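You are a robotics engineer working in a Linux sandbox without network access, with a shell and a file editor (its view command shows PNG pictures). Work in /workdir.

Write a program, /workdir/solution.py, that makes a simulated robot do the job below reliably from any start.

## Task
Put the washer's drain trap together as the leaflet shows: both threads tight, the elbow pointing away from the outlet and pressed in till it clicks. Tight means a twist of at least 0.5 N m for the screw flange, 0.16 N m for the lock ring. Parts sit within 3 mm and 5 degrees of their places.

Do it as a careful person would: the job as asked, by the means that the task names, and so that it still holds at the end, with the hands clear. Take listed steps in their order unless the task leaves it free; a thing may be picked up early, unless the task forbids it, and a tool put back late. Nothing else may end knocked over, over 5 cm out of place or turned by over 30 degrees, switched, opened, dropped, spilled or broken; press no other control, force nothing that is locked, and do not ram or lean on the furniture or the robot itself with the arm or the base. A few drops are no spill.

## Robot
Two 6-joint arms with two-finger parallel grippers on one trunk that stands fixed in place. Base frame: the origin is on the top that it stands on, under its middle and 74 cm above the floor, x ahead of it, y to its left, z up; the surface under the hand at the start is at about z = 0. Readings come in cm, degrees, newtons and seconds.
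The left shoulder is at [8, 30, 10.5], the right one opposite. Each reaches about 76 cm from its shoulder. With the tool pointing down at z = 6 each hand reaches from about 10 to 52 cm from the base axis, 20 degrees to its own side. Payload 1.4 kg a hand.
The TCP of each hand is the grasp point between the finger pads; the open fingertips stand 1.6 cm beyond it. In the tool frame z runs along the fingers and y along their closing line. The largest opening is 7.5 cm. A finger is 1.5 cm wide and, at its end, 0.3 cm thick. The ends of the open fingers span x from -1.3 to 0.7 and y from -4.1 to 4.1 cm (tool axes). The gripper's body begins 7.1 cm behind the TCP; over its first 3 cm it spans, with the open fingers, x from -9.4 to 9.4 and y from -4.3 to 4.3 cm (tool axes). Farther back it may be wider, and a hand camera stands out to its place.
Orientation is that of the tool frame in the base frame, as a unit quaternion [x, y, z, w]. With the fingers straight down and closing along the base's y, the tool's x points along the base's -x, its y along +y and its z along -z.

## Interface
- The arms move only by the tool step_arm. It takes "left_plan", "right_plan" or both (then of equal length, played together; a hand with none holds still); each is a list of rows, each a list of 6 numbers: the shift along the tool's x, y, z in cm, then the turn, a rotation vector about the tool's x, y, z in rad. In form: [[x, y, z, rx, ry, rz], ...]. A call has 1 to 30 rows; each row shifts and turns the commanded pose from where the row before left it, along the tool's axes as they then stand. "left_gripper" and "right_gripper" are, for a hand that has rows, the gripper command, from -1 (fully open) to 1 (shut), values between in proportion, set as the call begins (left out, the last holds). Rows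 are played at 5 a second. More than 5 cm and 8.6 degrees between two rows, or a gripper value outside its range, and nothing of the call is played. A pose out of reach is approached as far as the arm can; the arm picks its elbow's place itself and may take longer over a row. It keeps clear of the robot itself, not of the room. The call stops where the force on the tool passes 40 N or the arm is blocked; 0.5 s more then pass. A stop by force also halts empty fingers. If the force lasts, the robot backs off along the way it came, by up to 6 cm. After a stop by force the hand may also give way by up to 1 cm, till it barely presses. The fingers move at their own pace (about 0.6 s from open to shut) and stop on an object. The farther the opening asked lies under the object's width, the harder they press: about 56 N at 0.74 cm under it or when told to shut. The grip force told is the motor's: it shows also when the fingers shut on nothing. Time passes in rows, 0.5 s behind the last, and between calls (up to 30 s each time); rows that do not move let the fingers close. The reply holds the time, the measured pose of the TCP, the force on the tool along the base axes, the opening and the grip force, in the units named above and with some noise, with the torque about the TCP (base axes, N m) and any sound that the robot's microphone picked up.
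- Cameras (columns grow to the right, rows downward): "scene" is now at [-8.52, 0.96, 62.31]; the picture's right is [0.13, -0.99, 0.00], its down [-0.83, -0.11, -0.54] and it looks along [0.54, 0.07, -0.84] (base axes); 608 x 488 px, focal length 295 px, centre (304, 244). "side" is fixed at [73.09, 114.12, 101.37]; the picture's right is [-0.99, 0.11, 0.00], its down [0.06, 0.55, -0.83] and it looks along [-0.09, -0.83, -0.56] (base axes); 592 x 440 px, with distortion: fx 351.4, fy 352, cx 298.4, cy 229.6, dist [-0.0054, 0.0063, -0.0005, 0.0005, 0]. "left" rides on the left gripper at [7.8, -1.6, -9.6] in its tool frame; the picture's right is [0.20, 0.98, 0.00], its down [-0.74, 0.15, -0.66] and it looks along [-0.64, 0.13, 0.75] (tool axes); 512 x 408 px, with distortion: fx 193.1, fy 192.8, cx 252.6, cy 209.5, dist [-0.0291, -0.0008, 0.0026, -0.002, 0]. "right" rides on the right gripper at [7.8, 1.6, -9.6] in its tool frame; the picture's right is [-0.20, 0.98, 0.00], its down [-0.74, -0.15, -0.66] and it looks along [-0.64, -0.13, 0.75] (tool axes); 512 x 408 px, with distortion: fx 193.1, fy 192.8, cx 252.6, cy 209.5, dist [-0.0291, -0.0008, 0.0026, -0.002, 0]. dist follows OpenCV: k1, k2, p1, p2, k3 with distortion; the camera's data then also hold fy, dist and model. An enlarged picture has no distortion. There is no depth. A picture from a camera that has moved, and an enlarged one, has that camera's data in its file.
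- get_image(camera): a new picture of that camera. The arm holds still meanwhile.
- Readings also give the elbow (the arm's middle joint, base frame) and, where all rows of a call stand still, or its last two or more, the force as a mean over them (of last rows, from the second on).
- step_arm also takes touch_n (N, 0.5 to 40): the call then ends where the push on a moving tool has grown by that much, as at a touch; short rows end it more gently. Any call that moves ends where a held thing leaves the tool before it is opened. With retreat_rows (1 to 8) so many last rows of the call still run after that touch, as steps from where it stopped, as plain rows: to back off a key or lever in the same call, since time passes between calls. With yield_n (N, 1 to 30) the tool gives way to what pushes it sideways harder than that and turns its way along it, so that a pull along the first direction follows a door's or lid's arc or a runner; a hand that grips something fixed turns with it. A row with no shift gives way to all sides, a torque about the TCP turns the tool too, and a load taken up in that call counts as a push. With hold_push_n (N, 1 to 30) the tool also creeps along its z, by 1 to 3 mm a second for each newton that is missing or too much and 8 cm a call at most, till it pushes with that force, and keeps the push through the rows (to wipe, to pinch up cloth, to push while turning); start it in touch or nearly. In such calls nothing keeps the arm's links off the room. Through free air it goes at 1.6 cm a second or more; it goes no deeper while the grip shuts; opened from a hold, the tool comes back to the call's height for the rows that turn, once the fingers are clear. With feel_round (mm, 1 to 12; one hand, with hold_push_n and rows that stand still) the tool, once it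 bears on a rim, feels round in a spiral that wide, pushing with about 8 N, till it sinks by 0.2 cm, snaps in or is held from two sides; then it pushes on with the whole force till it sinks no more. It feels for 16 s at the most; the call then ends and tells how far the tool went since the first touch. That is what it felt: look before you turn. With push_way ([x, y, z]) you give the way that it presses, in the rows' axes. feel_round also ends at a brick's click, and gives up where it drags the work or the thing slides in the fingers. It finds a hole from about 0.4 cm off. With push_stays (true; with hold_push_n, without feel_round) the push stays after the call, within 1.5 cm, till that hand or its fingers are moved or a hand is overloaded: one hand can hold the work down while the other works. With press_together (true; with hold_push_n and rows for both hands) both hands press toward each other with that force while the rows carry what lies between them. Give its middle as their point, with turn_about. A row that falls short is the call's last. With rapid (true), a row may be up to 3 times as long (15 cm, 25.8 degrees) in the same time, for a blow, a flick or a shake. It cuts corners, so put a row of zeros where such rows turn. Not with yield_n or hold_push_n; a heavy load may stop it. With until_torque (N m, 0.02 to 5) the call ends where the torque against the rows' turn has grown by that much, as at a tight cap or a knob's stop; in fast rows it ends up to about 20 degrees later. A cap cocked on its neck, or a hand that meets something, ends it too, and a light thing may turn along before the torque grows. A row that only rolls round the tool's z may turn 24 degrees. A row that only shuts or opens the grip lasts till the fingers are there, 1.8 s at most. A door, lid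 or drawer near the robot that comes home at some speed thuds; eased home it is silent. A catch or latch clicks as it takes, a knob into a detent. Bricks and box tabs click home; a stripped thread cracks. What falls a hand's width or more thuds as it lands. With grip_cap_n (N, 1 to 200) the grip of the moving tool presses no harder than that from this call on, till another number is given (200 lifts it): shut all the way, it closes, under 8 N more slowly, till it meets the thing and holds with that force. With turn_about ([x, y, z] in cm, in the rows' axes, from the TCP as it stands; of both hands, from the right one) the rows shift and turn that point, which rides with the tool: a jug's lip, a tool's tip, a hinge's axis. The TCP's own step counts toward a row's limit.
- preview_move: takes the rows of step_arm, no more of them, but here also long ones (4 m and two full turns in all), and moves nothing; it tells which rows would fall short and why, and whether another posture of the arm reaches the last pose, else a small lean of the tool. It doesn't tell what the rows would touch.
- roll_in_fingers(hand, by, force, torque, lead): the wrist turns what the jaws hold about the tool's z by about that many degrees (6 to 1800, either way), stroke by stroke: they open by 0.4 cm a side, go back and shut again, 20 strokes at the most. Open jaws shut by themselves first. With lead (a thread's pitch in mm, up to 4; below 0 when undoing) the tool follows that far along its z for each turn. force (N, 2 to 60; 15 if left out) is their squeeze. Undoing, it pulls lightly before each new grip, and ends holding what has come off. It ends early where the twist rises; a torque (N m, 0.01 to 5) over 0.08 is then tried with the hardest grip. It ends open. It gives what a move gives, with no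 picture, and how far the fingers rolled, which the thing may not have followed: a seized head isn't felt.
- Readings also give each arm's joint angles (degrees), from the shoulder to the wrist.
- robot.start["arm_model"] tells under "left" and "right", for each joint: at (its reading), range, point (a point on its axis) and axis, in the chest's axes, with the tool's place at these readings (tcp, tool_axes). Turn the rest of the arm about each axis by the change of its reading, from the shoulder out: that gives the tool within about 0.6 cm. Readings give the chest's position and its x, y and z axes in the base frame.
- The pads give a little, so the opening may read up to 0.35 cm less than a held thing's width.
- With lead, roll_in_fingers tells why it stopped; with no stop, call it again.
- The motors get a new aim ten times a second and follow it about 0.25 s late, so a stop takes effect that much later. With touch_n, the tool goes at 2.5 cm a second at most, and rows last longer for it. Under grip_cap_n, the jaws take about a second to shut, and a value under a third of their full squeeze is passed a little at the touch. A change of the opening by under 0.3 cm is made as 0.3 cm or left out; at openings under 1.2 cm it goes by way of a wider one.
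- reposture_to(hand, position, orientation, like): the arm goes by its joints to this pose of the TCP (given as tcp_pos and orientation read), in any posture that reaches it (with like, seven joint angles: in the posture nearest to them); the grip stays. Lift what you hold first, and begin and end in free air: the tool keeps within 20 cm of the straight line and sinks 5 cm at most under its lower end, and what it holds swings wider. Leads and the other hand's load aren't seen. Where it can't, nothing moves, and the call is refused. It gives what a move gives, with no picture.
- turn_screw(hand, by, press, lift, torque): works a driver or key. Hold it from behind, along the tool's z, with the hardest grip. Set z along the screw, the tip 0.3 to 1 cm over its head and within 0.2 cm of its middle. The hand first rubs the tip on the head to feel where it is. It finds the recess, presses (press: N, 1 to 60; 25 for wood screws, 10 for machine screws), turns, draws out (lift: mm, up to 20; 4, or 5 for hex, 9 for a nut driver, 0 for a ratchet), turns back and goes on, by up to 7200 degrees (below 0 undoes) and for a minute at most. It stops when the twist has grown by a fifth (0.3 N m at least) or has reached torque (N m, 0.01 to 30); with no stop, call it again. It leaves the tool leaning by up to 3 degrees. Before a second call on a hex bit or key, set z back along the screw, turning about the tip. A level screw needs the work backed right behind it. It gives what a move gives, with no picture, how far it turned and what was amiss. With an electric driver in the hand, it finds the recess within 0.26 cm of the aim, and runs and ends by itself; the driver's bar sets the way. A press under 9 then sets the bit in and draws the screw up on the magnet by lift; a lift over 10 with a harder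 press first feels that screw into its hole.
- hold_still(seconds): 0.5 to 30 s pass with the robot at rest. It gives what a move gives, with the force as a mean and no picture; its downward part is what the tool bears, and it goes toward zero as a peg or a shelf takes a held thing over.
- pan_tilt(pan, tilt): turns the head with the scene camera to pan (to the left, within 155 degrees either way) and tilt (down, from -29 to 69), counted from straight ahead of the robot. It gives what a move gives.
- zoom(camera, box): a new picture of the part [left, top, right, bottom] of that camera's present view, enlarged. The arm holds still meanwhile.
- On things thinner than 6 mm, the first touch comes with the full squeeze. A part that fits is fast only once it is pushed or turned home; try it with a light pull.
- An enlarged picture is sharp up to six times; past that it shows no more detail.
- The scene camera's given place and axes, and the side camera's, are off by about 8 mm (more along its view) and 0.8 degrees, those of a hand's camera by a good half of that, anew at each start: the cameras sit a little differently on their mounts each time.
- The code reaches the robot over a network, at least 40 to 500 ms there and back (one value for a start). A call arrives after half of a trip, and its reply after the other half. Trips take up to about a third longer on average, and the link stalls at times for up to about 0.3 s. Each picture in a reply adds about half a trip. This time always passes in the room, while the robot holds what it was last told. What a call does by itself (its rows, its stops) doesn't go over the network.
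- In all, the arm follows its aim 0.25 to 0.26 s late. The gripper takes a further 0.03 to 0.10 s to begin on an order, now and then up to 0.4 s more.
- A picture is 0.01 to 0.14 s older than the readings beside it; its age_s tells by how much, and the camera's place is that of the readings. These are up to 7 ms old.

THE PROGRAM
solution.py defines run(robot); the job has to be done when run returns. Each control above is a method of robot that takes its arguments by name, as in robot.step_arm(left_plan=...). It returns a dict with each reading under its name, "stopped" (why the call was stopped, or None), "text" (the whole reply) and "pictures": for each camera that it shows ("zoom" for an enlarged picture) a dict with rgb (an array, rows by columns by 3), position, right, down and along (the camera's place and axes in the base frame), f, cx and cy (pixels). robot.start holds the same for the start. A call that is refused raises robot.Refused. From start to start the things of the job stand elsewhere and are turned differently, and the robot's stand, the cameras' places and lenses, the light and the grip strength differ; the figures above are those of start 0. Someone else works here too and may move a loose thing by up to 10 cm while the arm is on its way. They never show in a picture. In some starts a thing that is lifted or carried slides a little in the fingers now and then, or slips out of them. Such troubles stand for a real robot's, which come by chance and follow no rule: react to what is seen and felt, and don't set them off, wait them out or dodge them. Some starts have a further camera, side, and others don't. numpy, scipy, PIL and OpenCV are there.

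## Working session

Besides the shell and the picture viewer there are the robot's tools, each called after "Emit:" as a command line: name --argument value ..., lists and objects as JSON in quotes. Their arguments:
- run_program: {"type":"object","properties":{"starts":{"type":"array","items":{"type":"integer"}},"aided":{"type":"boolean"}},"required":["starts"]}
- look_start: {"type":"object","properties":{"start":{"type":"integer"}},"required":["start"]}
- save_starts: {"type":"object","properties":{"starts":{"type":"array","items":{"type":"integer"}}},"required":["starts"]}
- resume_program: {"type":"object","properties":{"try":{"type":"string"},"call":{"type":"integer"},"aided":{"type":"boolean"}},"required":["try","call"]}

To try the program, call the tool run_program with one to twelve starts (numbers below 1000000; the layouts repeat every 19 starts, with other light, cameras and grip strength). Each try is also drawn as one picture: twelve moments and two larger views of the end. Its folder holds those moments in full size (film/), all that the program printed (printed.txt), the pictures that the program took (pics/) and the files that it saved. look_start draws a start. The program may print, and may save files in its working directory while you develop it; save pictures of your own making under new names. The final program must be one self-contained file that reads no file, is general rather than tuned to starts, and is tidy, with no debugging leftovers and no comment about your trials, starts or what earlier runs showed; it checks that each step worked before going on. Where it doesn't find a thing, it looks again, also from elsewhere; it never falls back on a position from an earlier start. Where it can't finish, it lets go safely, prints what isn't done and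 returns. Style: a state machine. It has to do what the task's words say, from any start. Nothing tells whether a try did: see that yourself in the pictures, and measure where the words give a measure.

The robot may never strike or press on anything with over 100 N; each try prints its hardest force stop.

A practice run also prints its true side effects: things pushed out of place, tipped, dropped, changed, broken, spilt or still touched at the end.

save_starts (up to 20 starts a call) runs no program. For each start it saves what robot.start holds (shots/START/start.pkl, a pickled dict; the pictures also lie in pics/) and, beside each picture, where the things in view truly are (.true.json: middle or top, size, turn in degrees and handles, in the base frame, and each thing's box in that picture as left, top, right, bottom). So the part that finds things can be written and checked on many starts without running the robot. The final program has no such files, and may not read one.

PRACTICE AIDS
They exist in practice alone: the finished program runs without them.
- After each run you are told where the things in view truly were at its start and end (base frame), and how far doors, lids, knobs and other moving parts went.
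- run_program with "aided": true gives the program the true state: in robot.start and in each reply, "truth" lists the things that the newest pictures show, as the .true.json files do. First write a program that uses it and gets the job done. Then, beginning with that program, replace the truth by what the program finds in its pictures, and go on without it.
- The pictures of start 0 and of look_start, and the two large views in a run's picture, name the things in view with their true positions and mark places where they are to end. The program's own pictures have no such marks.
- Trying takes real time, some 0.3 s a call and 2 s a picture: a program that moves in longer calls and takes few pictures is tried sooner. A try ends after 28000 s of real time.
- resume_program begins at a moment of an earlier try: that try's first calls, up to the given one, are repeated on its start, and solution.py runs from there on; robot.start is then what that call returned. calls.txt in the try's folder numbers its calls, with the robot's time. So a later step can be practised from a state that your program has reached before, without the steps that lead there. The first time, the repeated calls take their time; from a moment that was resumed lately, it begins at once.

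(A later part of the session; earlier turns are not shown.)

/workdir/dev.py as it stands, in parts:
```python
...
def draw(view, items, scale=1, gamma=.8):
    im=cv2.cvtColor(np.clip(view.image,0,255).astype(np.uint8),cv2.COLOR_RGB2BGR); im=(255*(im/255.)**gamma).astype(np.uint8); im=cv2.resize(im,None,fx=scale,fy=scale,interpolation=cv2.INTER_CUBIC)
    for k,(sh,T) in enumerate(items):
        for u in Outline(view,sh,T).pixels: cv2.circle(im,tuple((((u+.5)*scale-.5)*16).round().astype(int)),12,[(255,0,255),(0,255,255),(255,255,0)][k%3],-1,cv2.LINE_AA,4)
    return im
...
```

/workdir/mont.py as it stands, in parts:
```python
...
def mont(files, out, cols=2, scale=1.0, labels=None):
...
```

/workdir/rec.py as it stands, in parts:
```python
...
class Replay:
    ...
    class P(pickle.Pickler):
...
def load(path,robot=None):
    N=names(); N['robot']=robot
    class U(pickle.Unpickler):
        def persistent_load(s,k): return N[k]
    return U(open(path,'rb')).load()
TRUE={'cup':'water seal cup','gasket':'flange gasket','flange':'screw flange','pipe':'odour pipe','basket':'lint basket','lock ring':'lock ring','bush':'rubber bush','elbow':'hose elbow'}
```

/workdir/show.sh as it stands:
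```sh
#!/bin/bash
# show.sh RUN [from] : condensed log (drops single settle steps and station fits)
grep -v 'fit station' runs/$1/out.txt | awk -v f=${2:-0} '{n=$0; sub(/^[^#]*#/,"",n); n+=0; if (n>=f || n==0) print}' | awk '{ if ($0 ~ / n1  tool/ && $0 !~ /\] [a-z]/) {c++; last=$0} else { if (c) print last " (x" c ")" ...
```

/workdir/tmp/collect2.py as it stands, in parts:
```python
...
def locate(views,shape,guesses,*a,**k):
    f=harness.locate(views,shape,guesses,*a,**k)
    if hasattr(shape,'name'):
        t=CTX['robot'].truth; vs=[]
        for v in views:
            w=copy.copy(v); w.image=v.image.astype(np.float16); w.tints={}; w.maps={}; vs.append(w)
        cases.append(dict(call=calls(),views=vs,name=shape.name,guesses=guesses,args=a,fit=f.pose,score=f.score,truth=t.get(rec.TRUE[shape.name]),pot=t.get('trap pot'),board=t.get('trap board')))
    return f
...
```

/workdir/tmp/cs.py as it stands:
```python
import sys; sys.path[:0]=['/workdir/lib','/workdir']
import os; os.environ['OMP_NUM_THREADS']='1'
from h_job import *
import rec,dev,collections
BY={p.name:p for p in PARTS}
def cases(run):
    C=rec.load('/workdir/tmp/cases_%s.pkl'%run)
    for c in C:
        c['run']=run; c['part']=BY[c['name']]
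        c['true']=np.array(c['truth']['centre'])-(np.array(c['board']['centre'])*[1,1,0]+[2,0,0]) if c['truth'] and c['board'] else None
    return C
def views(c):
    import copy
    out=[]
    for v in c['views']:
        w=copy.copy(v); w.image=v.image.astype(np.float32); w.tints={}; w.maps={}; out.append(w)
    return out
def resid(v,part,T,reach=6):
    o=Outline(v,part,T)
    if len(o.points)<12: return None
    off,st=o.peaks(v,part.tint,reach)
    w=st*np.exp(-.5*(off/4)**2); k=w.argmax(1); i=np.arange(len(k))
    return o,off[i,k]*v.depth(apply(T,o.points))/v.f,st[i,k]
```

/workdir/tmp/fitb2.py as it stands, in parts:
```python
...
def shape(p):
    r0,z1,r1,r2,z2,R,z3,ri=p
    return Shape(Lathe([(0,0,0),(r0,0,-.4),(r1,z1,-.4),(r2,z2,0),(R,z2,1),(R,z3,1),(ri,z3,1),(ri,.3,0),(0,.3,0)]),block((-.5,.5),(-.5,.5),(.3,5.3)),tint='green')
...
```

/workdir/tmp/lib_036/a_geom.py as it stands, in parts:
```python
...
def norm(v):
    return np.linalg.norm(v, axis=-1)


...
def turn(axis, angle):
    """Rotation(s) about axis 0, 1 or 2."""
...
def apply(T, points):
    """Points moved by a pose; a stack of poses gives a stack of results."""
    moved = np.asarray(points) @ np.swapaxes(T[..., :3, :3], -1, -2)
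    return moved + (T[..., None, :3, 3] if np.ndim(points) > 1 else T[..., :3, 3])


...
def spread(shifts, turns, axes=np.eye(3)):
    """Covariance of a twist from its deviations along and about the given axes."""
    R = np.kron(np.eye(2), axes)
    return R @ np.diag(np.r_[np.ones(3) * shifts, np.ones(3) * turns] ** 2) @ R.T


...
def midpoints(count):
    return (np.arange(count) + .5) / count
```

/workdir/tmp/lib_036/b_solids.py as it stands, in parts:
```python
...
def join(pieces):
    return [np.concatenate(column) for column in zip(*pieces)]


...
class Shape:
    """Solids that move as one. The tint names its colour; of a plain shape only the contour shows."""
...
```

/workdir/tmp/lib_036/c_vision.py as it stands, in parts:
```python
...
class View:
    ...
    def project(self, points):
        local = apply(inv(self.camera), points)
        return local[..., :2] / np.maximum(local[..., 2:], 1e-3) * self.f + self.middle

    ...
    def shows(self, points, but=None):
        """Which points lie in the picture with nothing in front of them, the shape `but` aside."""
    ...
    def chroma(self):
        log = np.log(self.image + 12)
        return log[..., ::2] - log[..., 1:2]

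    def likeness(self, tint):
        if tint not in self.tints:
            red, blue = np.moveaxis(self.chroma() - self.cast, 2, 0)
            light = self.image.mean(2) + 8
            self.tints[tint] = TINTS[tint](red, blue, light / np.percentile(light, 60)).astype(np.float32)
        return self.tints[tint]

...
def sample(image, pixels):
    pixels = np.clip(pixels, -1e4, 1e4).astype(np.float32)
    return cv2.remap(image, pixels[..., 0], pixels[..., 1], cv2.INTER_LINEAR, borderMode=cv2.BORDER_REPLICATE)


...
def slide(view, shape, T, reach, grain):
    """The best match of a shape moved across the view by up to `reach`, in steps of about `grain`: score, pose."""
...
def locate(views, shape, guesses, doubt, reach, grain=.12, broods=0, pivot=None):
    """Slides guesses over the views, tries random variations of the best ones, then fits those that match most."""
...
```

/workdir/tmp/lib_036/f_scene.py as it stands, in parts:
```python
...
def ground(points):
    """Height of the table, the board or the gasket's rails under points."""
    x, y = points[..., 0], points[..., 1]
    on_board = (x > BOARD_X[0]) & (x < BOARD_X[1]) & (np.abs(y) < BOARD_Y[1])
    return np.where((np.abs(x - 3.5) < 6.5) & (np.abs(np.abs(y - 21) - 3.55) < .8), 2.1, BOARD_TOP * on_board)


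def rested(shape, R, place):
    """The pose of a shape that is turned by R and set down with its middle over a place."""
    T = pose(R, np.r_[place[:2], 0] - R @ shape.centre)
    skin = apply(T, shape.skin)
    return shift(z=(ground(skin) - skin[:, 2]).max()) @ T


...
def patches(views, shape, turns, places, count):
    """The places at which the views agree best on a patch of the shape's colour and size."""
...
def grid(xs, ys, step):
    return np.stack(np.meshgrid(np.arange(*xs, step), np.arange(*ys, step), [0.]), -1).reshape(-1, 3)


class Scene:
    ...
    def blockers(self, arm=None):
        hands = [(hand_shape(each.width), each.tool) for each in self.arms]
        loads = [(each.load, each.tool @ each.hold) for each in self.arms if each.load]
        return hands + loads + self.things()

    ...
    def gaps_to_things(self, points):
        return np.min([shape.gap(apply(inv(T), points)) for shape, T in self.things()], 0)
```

```bash
cd /workdir; cat > tmp/t4.py <<'E'
from cs import *
import time,glob
def patches2(views, shape, turns, places, count):
    skin = shape.skin[np.linspace(0, len(shape.skin) - 1, 37).astype(int)] - shape.centre
    skin *= np.maximum(1 - .3 * (not shape.plain) / norm(skin), 0)[:, None]
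    scores, counts = np.zeros((len(turns), len(places))), np.full(len(places), .3)
    bodies=[]
    for R in turns:
        body = places[:, None] + skin @ R.T
        bodies.append(body + Z * (ground(body) - body[..., 2]).max(1)[:, None, None])
    for view in views:
        like = cv2.GaussianBlur(view.likeness(shape.tint), (0, 0), 1.5)
        round_it = turn(2, midpoints(14) * 2 * np.pi)[:, :, 0] @ view.camera[:3, :3].T * (shape.radius + .6)
        shown = view.shows(places + Z * 2)
        counts += shown
        for score, body in zip(scores, bodies if shown.any() else []):
            inner, outer = [sample(like, view.project(p)).mean(1) for p in (body[shown], body[shown].mean(1)[:, None] + round_it)]
            score[shown] += inner - .7 * outer
    which, scores, best = scores.argsort(0)[::-1], scores.max(0) / counts, []
    while len(best) < count and scores.max() > .03:
        k = scores.argmax()
        best.append((places[k], scores[k], which[:3, k]))
        scores = np.where(norm(places - places[k]) < min(shape.radius + 1, 4), 0, scores)
    return best
for f in sorted(glob.glob('/workdir/tmp/wide_*.pkl')):
    W=rec.load(f); J=W['J']; t=W['truth']; B=np.array(t['trap board']['centre'])*[1,1,0]+[2,0,0]
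    out=[]
    for part in PARTS:
        if rec.TRUE[part.name] not in t: continue
        true=(np.array(t[rec.TRUE[part.name]]['centre'])-B)*[1,1,0]
        places = grid((-36, BOARD_X[1] + 1.5), (-46, 46), 1.1)
        places = places[J.gaps_to_things(places + Z * 3.5) > 1]
        turns = [R for rest in part.rests for R in part.turns(rest, np.pi / 3)]
        rank=lambda P:next((i for i,p in enumerate(P) if norm(p-true)<3),-1)
        a=rank(patches(W['views'],part,turns,places,10))
        t0=time.time(); P=patches2(W['views'],part,turns,places,12); b=rank([p[0] for p in P]); t1=time.time()
        sc=[]
        for place,s,ks in P:
            V=[v for v in W['views'] if v.shows(place[None]+Z*2)[0]]
            e=max(sum(max(slide(v,part,rested(part,turns[k],place),1.5,.25)[0],0) for v in V) for k in ks[:2])/(len(V)+.3)
            sc.append(e)
        sc=np.array(sc); o=np.argsort(-sc); c=rank([P[k][0] for k in o])
        o2=np.argsort(-(sc+.5*np.array([p[1] for p in P]))); d=rank([P[k][0] for k in o2])
        out.append('%s %d/%d/%d/%d(%.2f,%.2f)'%(part.name[:4],a,b,c,d,sc[b],np.delete(sc,b).max() if len(sc)>1 else 0))
    print(f[-11:-4],' '.join(out),'%.1f %.1f'%(t1-t0,time.time()-t1),flush=True)
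E
cd tmp; python t4.py
```

```text
_start1 cup 0/0/0/0(0.59,0.45) gask 0/0/0/0(0.98,0.33) flan -1/1/1/0(0.44,0.50) pipe 0/0/0/0(0.84,0.55) bask 0/0/0/0(0.61,0.24) lock 0/0/0/0(0.90,0.33) bush 1/1/0/0(0.96,0.60) elbo 0/0/0/0(0.41,0.38) 0.6 0.4
start12 cup 0/0/0/0(0.74,0.70) gask 4/0/0/0(0.94,0.30) flan 8/3/0/0(1.00,0.49) pipe 0/0/0/0(0.71,0.49) bask 0/0/0/0(0.98,0.48) lock 0/0/0/0(0.73,0.43) bush 0/0/0/0(0.91,0.55) elbo 0/0/0/0(0.46,0.35) 0.5 0.4
start15 cup 1/1/0/0(0.80,0.59) gask 0/0/0/0(0.94,0.23) flan 0/0/0/0(0.37,0.71) pipe 0/0/0/0(0.80,0.40) bask 0/0/0/0(0.71,0.27) lock 0/0/0/0(0.95,0.61) bush 0/0/0/0(0.98,0.53) elbo 0/0/0/0(0.57,0.40) 0.5 0.3
_start3 cup 1/2/0/0(0.62,0.49) gask 3/0/0/0(0.91,0.27) flan 0/0/0/0(0.64,0.37) pipe 0/0/0/0(0.81,0.47) bask 0/0/0/0(0.67,0.27) lock 0/0/0/0(0.82,0.42) bush 0/0/0/0(0.73,0.65) elbo 0/0/1/1(0.37,0.43) 0.6 0.3
_start5 cup 1/1/0/0(0.57,0.39) gask 0/0/0/0(0.94,0.21) flan 0/4/0/0(0.54,0.37) pipe 0/0/0/0(0.81,0.42) bask 0/0/0/0(0.95,0.34) lock 0/0/0/0(0.91,0.28) bush 0/0/0/0(1.04,0.51) elbo 0/0/1/0(0.41,0.46) 0.7 0.6
_start8 cup 1/2/0/0(0.78,0.37) gask 0/0/0/0(0.89,0.35) flan -1/-1/-1/-1(0.13,0.41) pipe 0/0/0/0(1.00,0.53) bask 0/0/0/0(0.72,0.34) lock 0/0/0/0(0.84,0.39) bush 0/0/0/0(0.75,0.60) elbo 0/0/1/0(0.44,0.46) 0.5 0.3
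```

```bash
cd /workdir; cat > tmp/t5.py <<'E'
from cs import *
ims=[]
for s in (8,1,12,5,15,3):
    W=rec.load('/workdir/tmp/wide_036_start%d.pkl'%s); t=W['truth']; B=np.array(t['trap board']['centre'])*[1,1,0]+[2,0,0]
    p=np.array(t['screw flange']['centre'])-B; out=[]
    for v in W['views']:
        if v.shows(p[None]*[1,1,0]+Z*2)[0]:
            ring=p*[1,1,0]+Z*(p[2]-.8)+4.3*turn(2,midpoints(20)*6.28)[:,:,0]
            far=p*[1,1,0]+Z*.5+9*turn(2,midpoints(20)*6.28)[:,:,0]
            ch=v.chroma()-v.cast; li=v.image.mean(2)+8; li/=np.percentile(li,60)
            f=lambda P:np.r_[np.median(sample(ch.astype(np.float32),v.project(P)[None])[0],0),np.median(sample(li,v.project(P)[None])),np.median(sample(v.likeness('cream'),v.project(P)[None]))]
            out.append('%s|%s'%(f(ring),f(far)))
            if s==8:
                im=cv2.cvtColor(v.image.astype(np.uint8),cv2.COLOR_RGB2BGR); cv2.circle(im,tuple(v.project(p).astype(int)),4,(255,0,255),-1)
                ims+= [im,cv2.cvtColor((v.likeness('cream')*255).astype(np.uint8),cv2.COLOR_GRAY2BGR)]
    print(s,p,*out,sep='\n   ')
dev.mont(ims[:6],'/workdir/tmp/m.png',4,.7,['']*6)
E
cd tmp; python t5.py
```

```text
8
   [-16.8 -23.3   3.1]
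   [ 0.15 -0.22  1.02  0.3 ]|[ 0.3  -0.33  0.78  0.01]
1
   [ -8.  -22.8   3.3]
   [ 0.12 -0.14  1.3   0.88]|[ 0.31 -0.37  0.9   0.01]
   [ 0.17 -0.22  0.64  0.2 ]|[ 0.34 -0.37  0.73  0.  ]
   [ 0.08 -0.1   1.36  0.91]|[ 0.3  -0.35  0.93  0.02]
   [ 0.11 -0.14  1.47  0.91]|[ 0.35 -0.37  0.94  0.01]
12
   [ -8.  -22.8   3.3]
   [ 0.09 -0.18  1.44  0.87]|[ 0.29 -0.35  0.86  0.01]
   [ 0.05 -0.18  1.36  0.89]|[ 0.26 -0.39  0.89  0.02]
   [ 0.12 -0.23  1.17  0.65]|[ 0.32 -0.37  0.76  0.  ]
5
   [-15.  -21.7   3.3]
   [ 0.15 -0.18  1.37  0.76]|[ 0.25 -0.33  1.03  0.05]
   [ 0.11 -0.16  1.29  0.86]|[ 0.27 -0.33  0.91  0.04]
   [ 0.11 -0.15  1.45  0.9 ]|[ 0.24 -0.3   1.03  0.13]
   [ 0.11 -0.15  1.45  0.9 ]|[ 0.27 -0.33  1.    0.05]
15
   [ -4.3 -18.5   3.3]
   [ 0.12 -0.18  1.37  0.85]|[ 0.32 -0.39  0.89  0.01]
   [ 0.14 -0.22  1.16  0.63]|[ 0.39 -0.4   0.73  0.  ]
   [ 0.12 -0.17  1.48  0.86]|[ 0.35 -0.38  0.92  0.01]
3
   [-16.5 -22.7   3.2]
   [ 0.05 -0.16  1.64  0.92]|[ 0.23 -0.37  1.09  0.06]
   [ 0.06 -0.16  1.59  0.92]|[ 0.21 -0.36  1.14  0.08]
   [ 0.08 -0.2   1.54  0.88]|[ 0.32 -0.43  0.95  0.  ]
   [ 0.08 -0.2   1.6   0.88]|[ 0.32 -0.42  0.96  0.  ]
```

View /workdir/tmp/m.png

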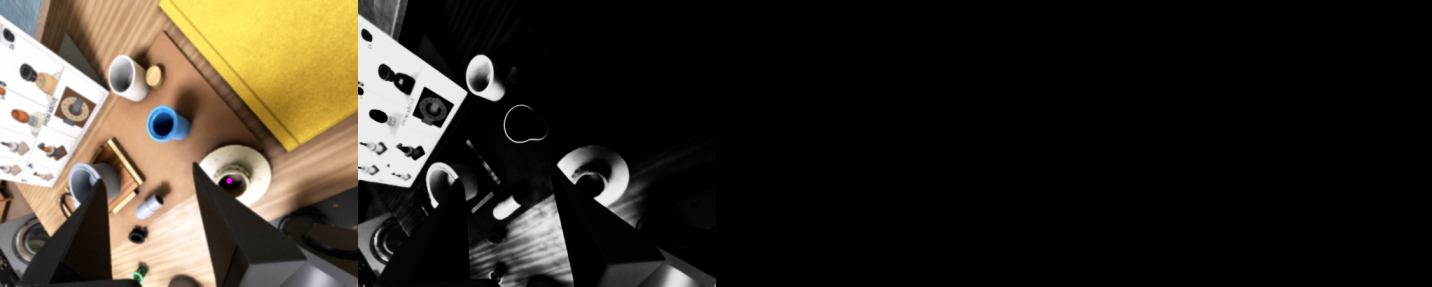

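```bash
cd /workdir; sh(){ ./show.sh $1 $2 ${4:-175} | grep -vE '^(PRINT|   at)' | sed -n "2,$3p"; }; sh 036_start8 463 14 260; echo; sh 036_start15 137 62
```

```text
  #463 r n6  tool(-24.26 -8.11 13.77 t136.1@53 y55) w5.47 g0 F[-2.1  0.3 -3.5] M[ 0.06 -0.03 -0.06] 
== #463 pipe find_again cpu69 wall1437 t688
  #464 r n1  tool(-24.40 -8.32 14.45 t134.3@55 y58) w5.47 g0 F[ 1.8 -0.3 -2.8] M[0.04 0.07 0.  ]  (x1)
  #465 r n6  tool(-27.86 -18.30 27.81 t113.9@64 y66) w5.47 g0 F[ 3.3  0.3 -0.8] M[ 0.02  0.04 -0.07] 
  #468 r n32  tool(-22.56 -28.22 36.83 t104.0@-3 y2) w5.47 g0 F[ 1.6 -1.4 -0.3] M[-0.03  0.08 -0.08] 
== #469 pipe recover cpu69 wall1444 t696
  #470 r n1  tool(-28.33 -21.53 38.88 t109.7@40 y19) w5.47 g0 F[-1.   2.  -5.1] M[ 0.01 -0.12 -0.03] right hand out of reach, approached as far as the arm can: row 3 (row 3: joint 4 at its end (1 is at the shoulder); short by 3.5 cm and 8.0 degrees)
  #471 r n1 open6.5  tool(-28.69 -21.11 38.73 t110.1@42 y22) w6.48 g0 F[-0.9  2.4 -4.2] M[ 0.01 -0.08  0.02] 
== #471 pipe find_again cpu69 wall1446 t698
  #473 r n1  tool(-27.85 -21.84 38.56 t110.1@40 y18) w6.48 g0 F[-0.7  2.1 -2.9] M[ 0.   -0.08  0.01] right hand out of reach, approached as far as the arm can: row 1 (row 1: joint 4 at its end (1 is at the shoulder); short by 2.5 cm and 7.0 degrees)
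  #474 l n10  tool(-15.88 16.09 21.44 t154.2@-97 y179) w7.49 g0 F[0.8 0.4 2. ] M[ 0.07 -0.09 -0.08] 
  #476 l n6  tool(-4.25 24.38 19.82 t154.2@-72 y-164) w7.49 g0 F[-4.4 -1.4 -2.2] M[ 0.07  0.06 -0.03] 
  #478 l n6  tool(-15.54 18.88 22.71 t162.0@-36 y-73) w7.49 g0 F[ 2.3 -1.   3.1] M[-0.03 -0.01 -0.07] 

  #138 l n1  tool(-1.74 20.38 5.35 t160.1@-79 y-79) w2.44 g0 F[ 0.  -0.5 -0.5] M[-0.03 -0.02  0.02]  (x2)
  #139 l n3  tool(-1.50 20.33 4.33 t160.2@-79 y-78) w2.44 g0 F[ 0.4 -0.2  1.8] M[0.05 0.11 0.07] 
  #141 l n1  tool(-1.79 20.43 3.84 t160.6@-81 y-83) w2.44 g0 F[ 0.8 -0.5  1.4] M[ 0.02  0.04 -0.01]  (x2)
  #142 l n4 open0.0 {'grip_cap_n': 20} tool(-1.91 20.47 3.74 t160.7@-82 y-84) w0.81 g29 F[-0.1  0.   2.6] M[ 0.01  0.01 -0.01] 
  #143 l n6  tool(-1.89 20.52 6.92 t161.0@-83 y-86) w0.81 g29 F[-0.1 -0.4 -2.9] M[0.05 0.01 0.03] 
  #144 fit gasket v1 s0.70 e42 sh0.80 (3.31 21.09 5.32 t0.6@-27 y-0) c[ 3.31 21.09  5.62] from(3.49 20.92 5.23 t0.7@-39 y-0) TRUE [ 3.3 21.2  5.7] t1 y-88.0
== #144 gasket carry cpu30 wall361 t266
  #145 l n4  tool(0.49 16.77 11.28 t159.7@-61 y-43) w0.81 g29 F[-4.1  2.6 -1.5] M[-0.07 -0.02 -0.06] 
  #146 l n11  tool(-2.52 -2.80 15.49 t153.4@-58 y-62) w0.81 g29 F[-4.5  5.9 -3.5] M[-0.06 -0.02 -0.05] 
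  #147 l n2  tool(-4.21 -3.21 13.53 t160.5@-54 y-58) w0.81 g29 F[-4.5  6.8 -4.4] M[-0.08  0.01 -0.03] 
  #148 fit gasket v1 s0.68 e39 sh0.80 (0.01 0.06 11.94 t0.5@-13 y29) c[ 0.02  0.06 12.24] from(0.10 -0.19 11.90 t0.5@58 y29) TRUE [-0.2  0.2 12.1] t1 y-58.0
  #149 r n13  tool(-4.87 -15.25 19.73 t128.6@72 y86) w6.51 g0 F[ 0.5 -0.7  2.7] M[-0.05  0.1  -0.07] 
  #151 fit gasket v2 s0.61 e60 sh0.82 (-0.05 0.14 11.96 t0.8@4 y29) c[-0.05  0.14 12.26] from(0.01 0.06 11.94 t0.5@-13 y29) TRUE [-0.1  0.2 12.2] t1 y-58.0
== #151 gasket align cpu31 wall386 t278
  #152 l n5  tool(-4.01 -3.41 12.18 t160.4@-51 y-52) w0.81 g29 F[ 4.9 -5.4  2.2] M[ 0.03  0.05 -0.09] 
  #153 l n5  tool(-3.93 -3.29 12.11 t160.5@-49 y-49) w0.78 g29 F[ 4.4 -6.   3.3] M[ 0.05  0.08 -0.03] 
  #154 l n5  tool(-4.12 -3.11 11.97 t160.9@-49 y-49) w0.78 g29 F[ 5.9 -5.   3. ] M[ 0.02  0.1  -0.06] 
  #156 fit gasket v2 s0.52 e45 sh0.81 (0.03 -0.11 10.44 t0.4@161 y30) c[ 0.03 -0.11 10.74] from(-0.01 0.19 10.43 t0.3@-64 y30) TRUE [ 0.  -0.1 10.7] t0 y-57.0
  #157 l n5  tool(-4.24 -3.30 12.23 t160.6@-50 y-51) w0.78 g29 F[ 3.6 -4.8  3.2] M[ 0.    0.04 -0.07] 
  #158 l n5  tool(-4.20 -3.33 12.16 t160.6@-50 y-51) w0.78 g30 F[ 4.4 -5.8  1.7] M[ 0.02  0.11 -0.06] 
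  #159 l n5  tool(-4.22 -3.23 12.01 t161.0@-50 y-50) w0.78 g29 F[ 5.5 -4.6  2.6] M[ 0.02  0.05 -0.04] 
  #161 fit gasket v2 s0.51 e43 sh0.82 (0.14 -0.03 10.49 t0.5@-12 y30) c[ 0.15 -0.03 10.79] from(-0.09 -0.01 10.49 t0.0@-97 y30) TRUE [ 0.1  0.  10.7] t0 y-57.0
  #162 l n5  tool(-4.09 -3.24 11.98 t160.7@-48 y-48) w0.78 g29 F[ 4.6 -5.5  3.6] M[-0.01  0.08 -0.05] 
  #163 l n5  tool(-4.30 -3.36 11.85 t160.8@-49 y-49) w0.78 g29 F[ 5.6 -5.2  2.4] M[ 0.04  0.03 -0.05] 
  #165 fit gasket v2 s0.48 e39 sh0.81 (-0.11 -0.28 10.35 t0.3@51 y30) c[-0.11 -0.28 10.65] from(-0.05 0.00 10.34 t0.4@-29 y30) TRUE [-0.2 -0.3 10.6] t0 y-57.0
  #166 l n5  tool(-4.17 -3.41 12.10 t160.4@-48 y-47) w0.78 g29 F[ 4.6 -5.5  3.1] M[ 0.    0.11 -0.05] 
  #167 l n5  tool(-4.30 -3.13 11.94 t160.6@-48 y-47) w0.78 g28 F[ 5.7 -5.7  3.1] M[ 0.04  0.07 -0.07] 
  #168 l n5  tool(-4.16 -3.45 12.30 t160.2@-49 y-50) w0.78 g28 F[ 4.  -5.3  1.6] M[ 0.03  0.06 -0.05] 
  #170 fit gasket v2 s0.55 e50 sh0.82 (0.02 -0.21 10.82 t0.3@-16 y30) c[ 0.02 -0.21 11.12] from(-0.02 -0.23 10.80 t0.5@107 y30) TRUE [ 0.1 -0.1 10.9] t0 y-57.0
  #171 l n5  tool(-3.94 -3.25 11.76 t160.4@-47 y-46) w0.78 g29 F[ 5.5 -5.4  1.7] M[ 0.04  0.08 -0.03] 
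  #172 l n5  tool(-4.09 -3.26 11.96 t160.3@-49 y-48) w0.78 g29 F[ 5.7 -5.4  4.4] M[ 0.05  0.07 -0.08] 
  #174 fit gasket v2 s0.51 e44 sh0.82 (0.18 0.07 10.49 t0.3@108 y30) c[ 0.18  0.07 10.79] from(0.01 0.06 10.55 t0.3@-42 y30) TRUE [ 0.1  0.1 10.7] t0 y-57.0
  #175 l n5  tool(-4.20 -3.30 12.00 t160.2@-49 y-49) w0.78 g29 F[ 3.  -4.   1.5] M[ 0.04  0.06 -0.07] 
  #177 fit gasket v2 s0.50 e42 sh0.82 (0.01 -0.11 10.49 t0.4@144 y30) c[ 0.01 -0.11 10.79] from(0.01 0.10 10.51 t0.3@85 y30) TRUE [-0.1 -0.1 10.7] t1 y-56.0
== #177 gasket insert cpu33 wall470 t318
  #178 l n2  tool(-4.11 -3.41 12.00 t159.6@-48 y-47) w0.78 g29 F[ 4.3 -5.9  5.4] M[ 0.01  0.03 -0.04] 
  #180 fit gasket v2 s0.52 e45 sh0.81 (0.02 -0.16 10.44 t1.5@140 y30) c[ 0.01 -0.15 10.74] from(0.03 -0.16 10.53 t1.0@144 y30) TRUE [-0.1 -0.2 10.7] t1 y-56.0
  #181 l n4  tool(-4.14 -3.43 12.07 t159.4@-49 y-49) w0.78 g29 F[-6.   5.8 -0.4] M[-0.01 -0.06  0.01] 
  #183 fit gasket v2 s0.53 e47 sh0.81 (0.02 -0.18 10.40 t1.5@123 y30) c[ 0.02 -0.17 10.7 ] from(-0.04 -0.14 10.48 t1.6@128 y30) TRUE [ 0.  -0.2 10.6] t1 y-57.0
  #184 l n2  tool(-4.15 -3.35 12.29 t159.9@-49 y-50) w0.78 g29 F[-4.8  4.6 -3.8] M[-0.06 -0.07  0.04] 
== #184 gasket align cpu34 wall497 t329
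  #185 l n5  tool(-3.96 -3.41 12.29 t160.3@-49 y-49) w0.78 g29 F[ 4.1 -5.   2.1] M[ 0.03  0.12 -0.06] 
  #186 l n5  tool(-4.09 -3.43 12.44 t160.7@-48 y-48) w0.78 g29 F[ 4.2 -4.6  2.3] M[ 0.02  0.06 -0.02] 
  #188 fit gasket v2 s0.58 e56 sh0.81 (0.04 -0.20 10.86 t0.1@-160 y30) c[ 0.04 -0.2  11.16] from(-0.02 -0.05 10.86 t0.2@137 y30) TRUE [-0.1 -0.2 11.1] t0 y-56.0
  #189 l n5  tool(-4.25 -3.20 11.98 t161.2@-47 y-46) w0.78 g29 F[ 5.  -6.1  5.1] M[ 0.01  0.09 -0.03] 
  #190 l n5  tool(-4.08 -3.48 12.09 t160.5@-47 y-46) w0.78 g29 F[ 4.3 -4.7  2.6] M[ 0.    0.1  -0.05] 
  #191 l n5  tool(-4.17 -3.33 11.98 t160.8@-47 y-46) w0.78 g29 F[ 6.2 -5.   4.3] M[ 0.05  0.04 -0.05] 
  #193 fit gasket v2 s0.52 e45 sh0.81 (0.10 0.09 10.49 t0.3@-72 y30) c[ 0.1   0.09 10.79] from(-0.12 0.02 10.48 t0.3@-89 y30) TRUE [ 0.   0.1 10.7] t1 y-56.0
  #194 l n5  tool(-4.17 -3.31 11.98 t160.4@-47 y-46) w0.78 g29 F[ 5.5 -5.4  4.3] M[ 0.01  0.06 -0.02] 
  #195 l n5  tool(-4.14 -3.52 12.31 t159.9@-48 y-48) w0.78 g29 F[ 3.8 -3.7  1.7] M[ 0.03  0.09 -0.06] 
  #196 l n5  tool(-4.31 -3.55 11.69 t160.9@-48 y-48) w0.78 g28 F[ 4.6 -4.6  3. ] M[ 0.02  0.06 -0.06] 
  #198 fit gasket v2 s0.42 e23 sh0.65 (-0.18 -0.27 10.00 t0.5@-103 y30) c[-0.18 -0.27 10.3 ] from(-0.11 -0.06 10.18 t0.5@-21 y30) TRUE [-0.3 -0.3 10.4] t0 y-56.0
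  #199 l n5  tool(-4.19 -3.58 12.03 t160.6@-48 y-47) w0.78 g30 F[ 5.3 -6.3  2.4] M[ 0.02  0.06 -0.07] 
  #200 l n5  tool(-4.14 -3.41 11.98 t161.0@-50 y-52) w0.78 g29 F[ 4.8 -6.1  2.2] M[ 0.03  0.07 -0.04] 
  #202 fit gasket v2 s0.50 e41 sh0.81 (0.11 0.03 10.42 t0.8@30 y30) c[ 0.11  0.03 10.72] from(-0.11 0.01 10.22 t0.6@-26 y30) TRUE [ 0.   0.  10.7] t0 y-56.0
== #202 gasket insert cpu36 wall551 t354
  #203 l n2  tool(-4.11 -3.40 11.98 t160.3@-49 y-51) w0.78 g28 F[ 4.4 -6.1  5.3] M[ 0.02  0.03 -0.03] 
  #205 fit gasket v2 s0.50 e42 sh0.81 (0.14 -0.05 10.43 t0.7@66 y30) c[ 0.15 -0.05 10.73] from(0.05 0.09 10.40 t1.0@67 y30) TRUE [ 0.1  0.  10.6] t0 y-56.0
  #206 l n4  tool(-3.99 -3.35 11.99 t159.5@-46 y-45) w0.78 g29 F[ 4.8 -5.   6.9] M[ 0.06  0.06 -0.08] 
  #208 fit gasket v2 s0.52 e45 sh0.81 (0.13 -0.06 10.52 t1.3@153 y30) c[ 0.13 -0.05 10.82] from(0.17 0.10 10.53 t1.1@147 y30) TRUE [ 0.   0.  10.7] t2 y-55.0
  #209 l n2  tool(-3.98 -3.46 12.77 t159.4@-46 y-44) w0.78 g29 F[-4.7  5.9 -3.7] M[-0.07  0.   -0.02] 
```

```bash
cd /workdir; cat > tmp/t6.py <<'E'
from cs import *
ims=[]
for run in sys.argv[1:]:
  C=cases(run); D=collections.defaultdict(list)
  for c in C:
    if len(c['views'])<2 or len(D[c['name']])>=4: continue
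    V=views(c); part=c['part']; mid=apply(c['fit'],part.centre)
    k=int(np.argmin([norm(v.camera[:3,3]-mid) for v in V])); own,w=V[k],V[1-k]
    if not any(s is part for s,T in own.blockers[2:3]): continue
    hand,T=own.blockers[k]
    fingers=Shape(*hand.solids[:4],plain=True)
    w.blockers=[b for i,b in enumerate(w.blockers) if i!=k]; w.blockers=[(s,c['fit'] if s is part else P) for s,P in w.blockers]
    w.slack=spread(.01,.05*DEG)
    fp=fit([w],part,c['fit'],spread(.15,1*DEG))
    own.slack=spread(.01,.05*DEG); fo=fit([own],part,c['fit'],spread(.15,1*DEG))
    f=locate([w],fingers,[T],spread(.25,.7*DEG),.7,.06,0,np.array([0,0,1.]))
    tip=np.array([0,0,1.57]); d=(apply(f.pose,tip)-apply(fp.pose,part.centre))-(apply(T,tip)-apply(fo.pose,part.centre))
    D[c['name']].append(np.r_[d@T[:3,:3],d[2],f.score])
    if len(D[c['name']])==1 and len(ims)<4: ims.append(dev.draw(w,[(fingers,T),(fingers,f.pose)],1.3))
  for n,x in D.items():
    if x: print(run,n,np.median(x,0),np.std(x,0))
dev.mont(ims,'/workdir/tmp/m.png',2,1,['']*4)
E
cd tmp; python t6.py 036_start3 036_start15 036_start1 036_start5 036_start8
```

```text
036_start3 cup [ 0.05  0.1  -0.11  0.07  0.84] [0.   0.04 0.13 0.12 0.04]
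036_start3 gasket [-0.08 -0.08  0.01  0.01  0.7 ] [0.02 0.01 0.02 0.02 0.04]
036_start15 cup [ 0.1   0.1  -0.12  0.07  0.89] [0.   0.01 0.01 0.01 0.02]
036_start15 gasket [-0.07 -0.12  0.09 -0.06  0.72] [0.02 0.02 0.02 0.01 0.02]
036_start1 cup [ 0.09  0.07 -0.06  0.03  0.87] [0.01 0.04 0.07 0.07 0.06]
036_start1 gasket [-0.1  -0.05  0.02  0.01  0.66] [0.07 0.04 0.05 0.03 0.07]
036_start1 flange [ 0.12  0.03 -0.02 -0.02  0.83] [0.01 0.03 0.05 0.04 0.01]
036_start1 pipe [ 0.17  0.06 -0.02 -0.08  0.87] [0.04 0.01 0.06 0.03 0.02]
036_start5 cup [ 0.1   0.09 -0.13  0.08  0.87] [0.   0.02 0.   0.   0.03]
036_start5 gasket [-0.11  0.14  0.08 -0.05  0.66] [0.01 0.08 0.01 0.01 0.02]
036_start5 flange [ 0.14 -0.03 -0.01 -0.05  0.9 ] [0.05 0.05 0.01 0.03 0.05]
036_start5 pipe [-0.06  0.05  0.06 -0.02  0.  ] [0.1  0.05 0.08 0.02 0.37]
036_start8 cup [ 0.1   0.12 -0.09  0.05  0.9 ] [0.03 0.03 0.14 0.13 0.07]
036_start8 gasket [-0.04 -0.17  0.09 -0.06  0.67] [0.1  0.07 0.02 0.02 0.04]
036_start8 flange [ 0.09  0.01 -0.05  0.01  0.85] [0.05 0.07 0.13 0.14 0.06]
036_start8 pipe [ 0.11  0.09  0.08 -0.13  0.9 ] [0.05 0.02 0.05 0.01 0.01]
```

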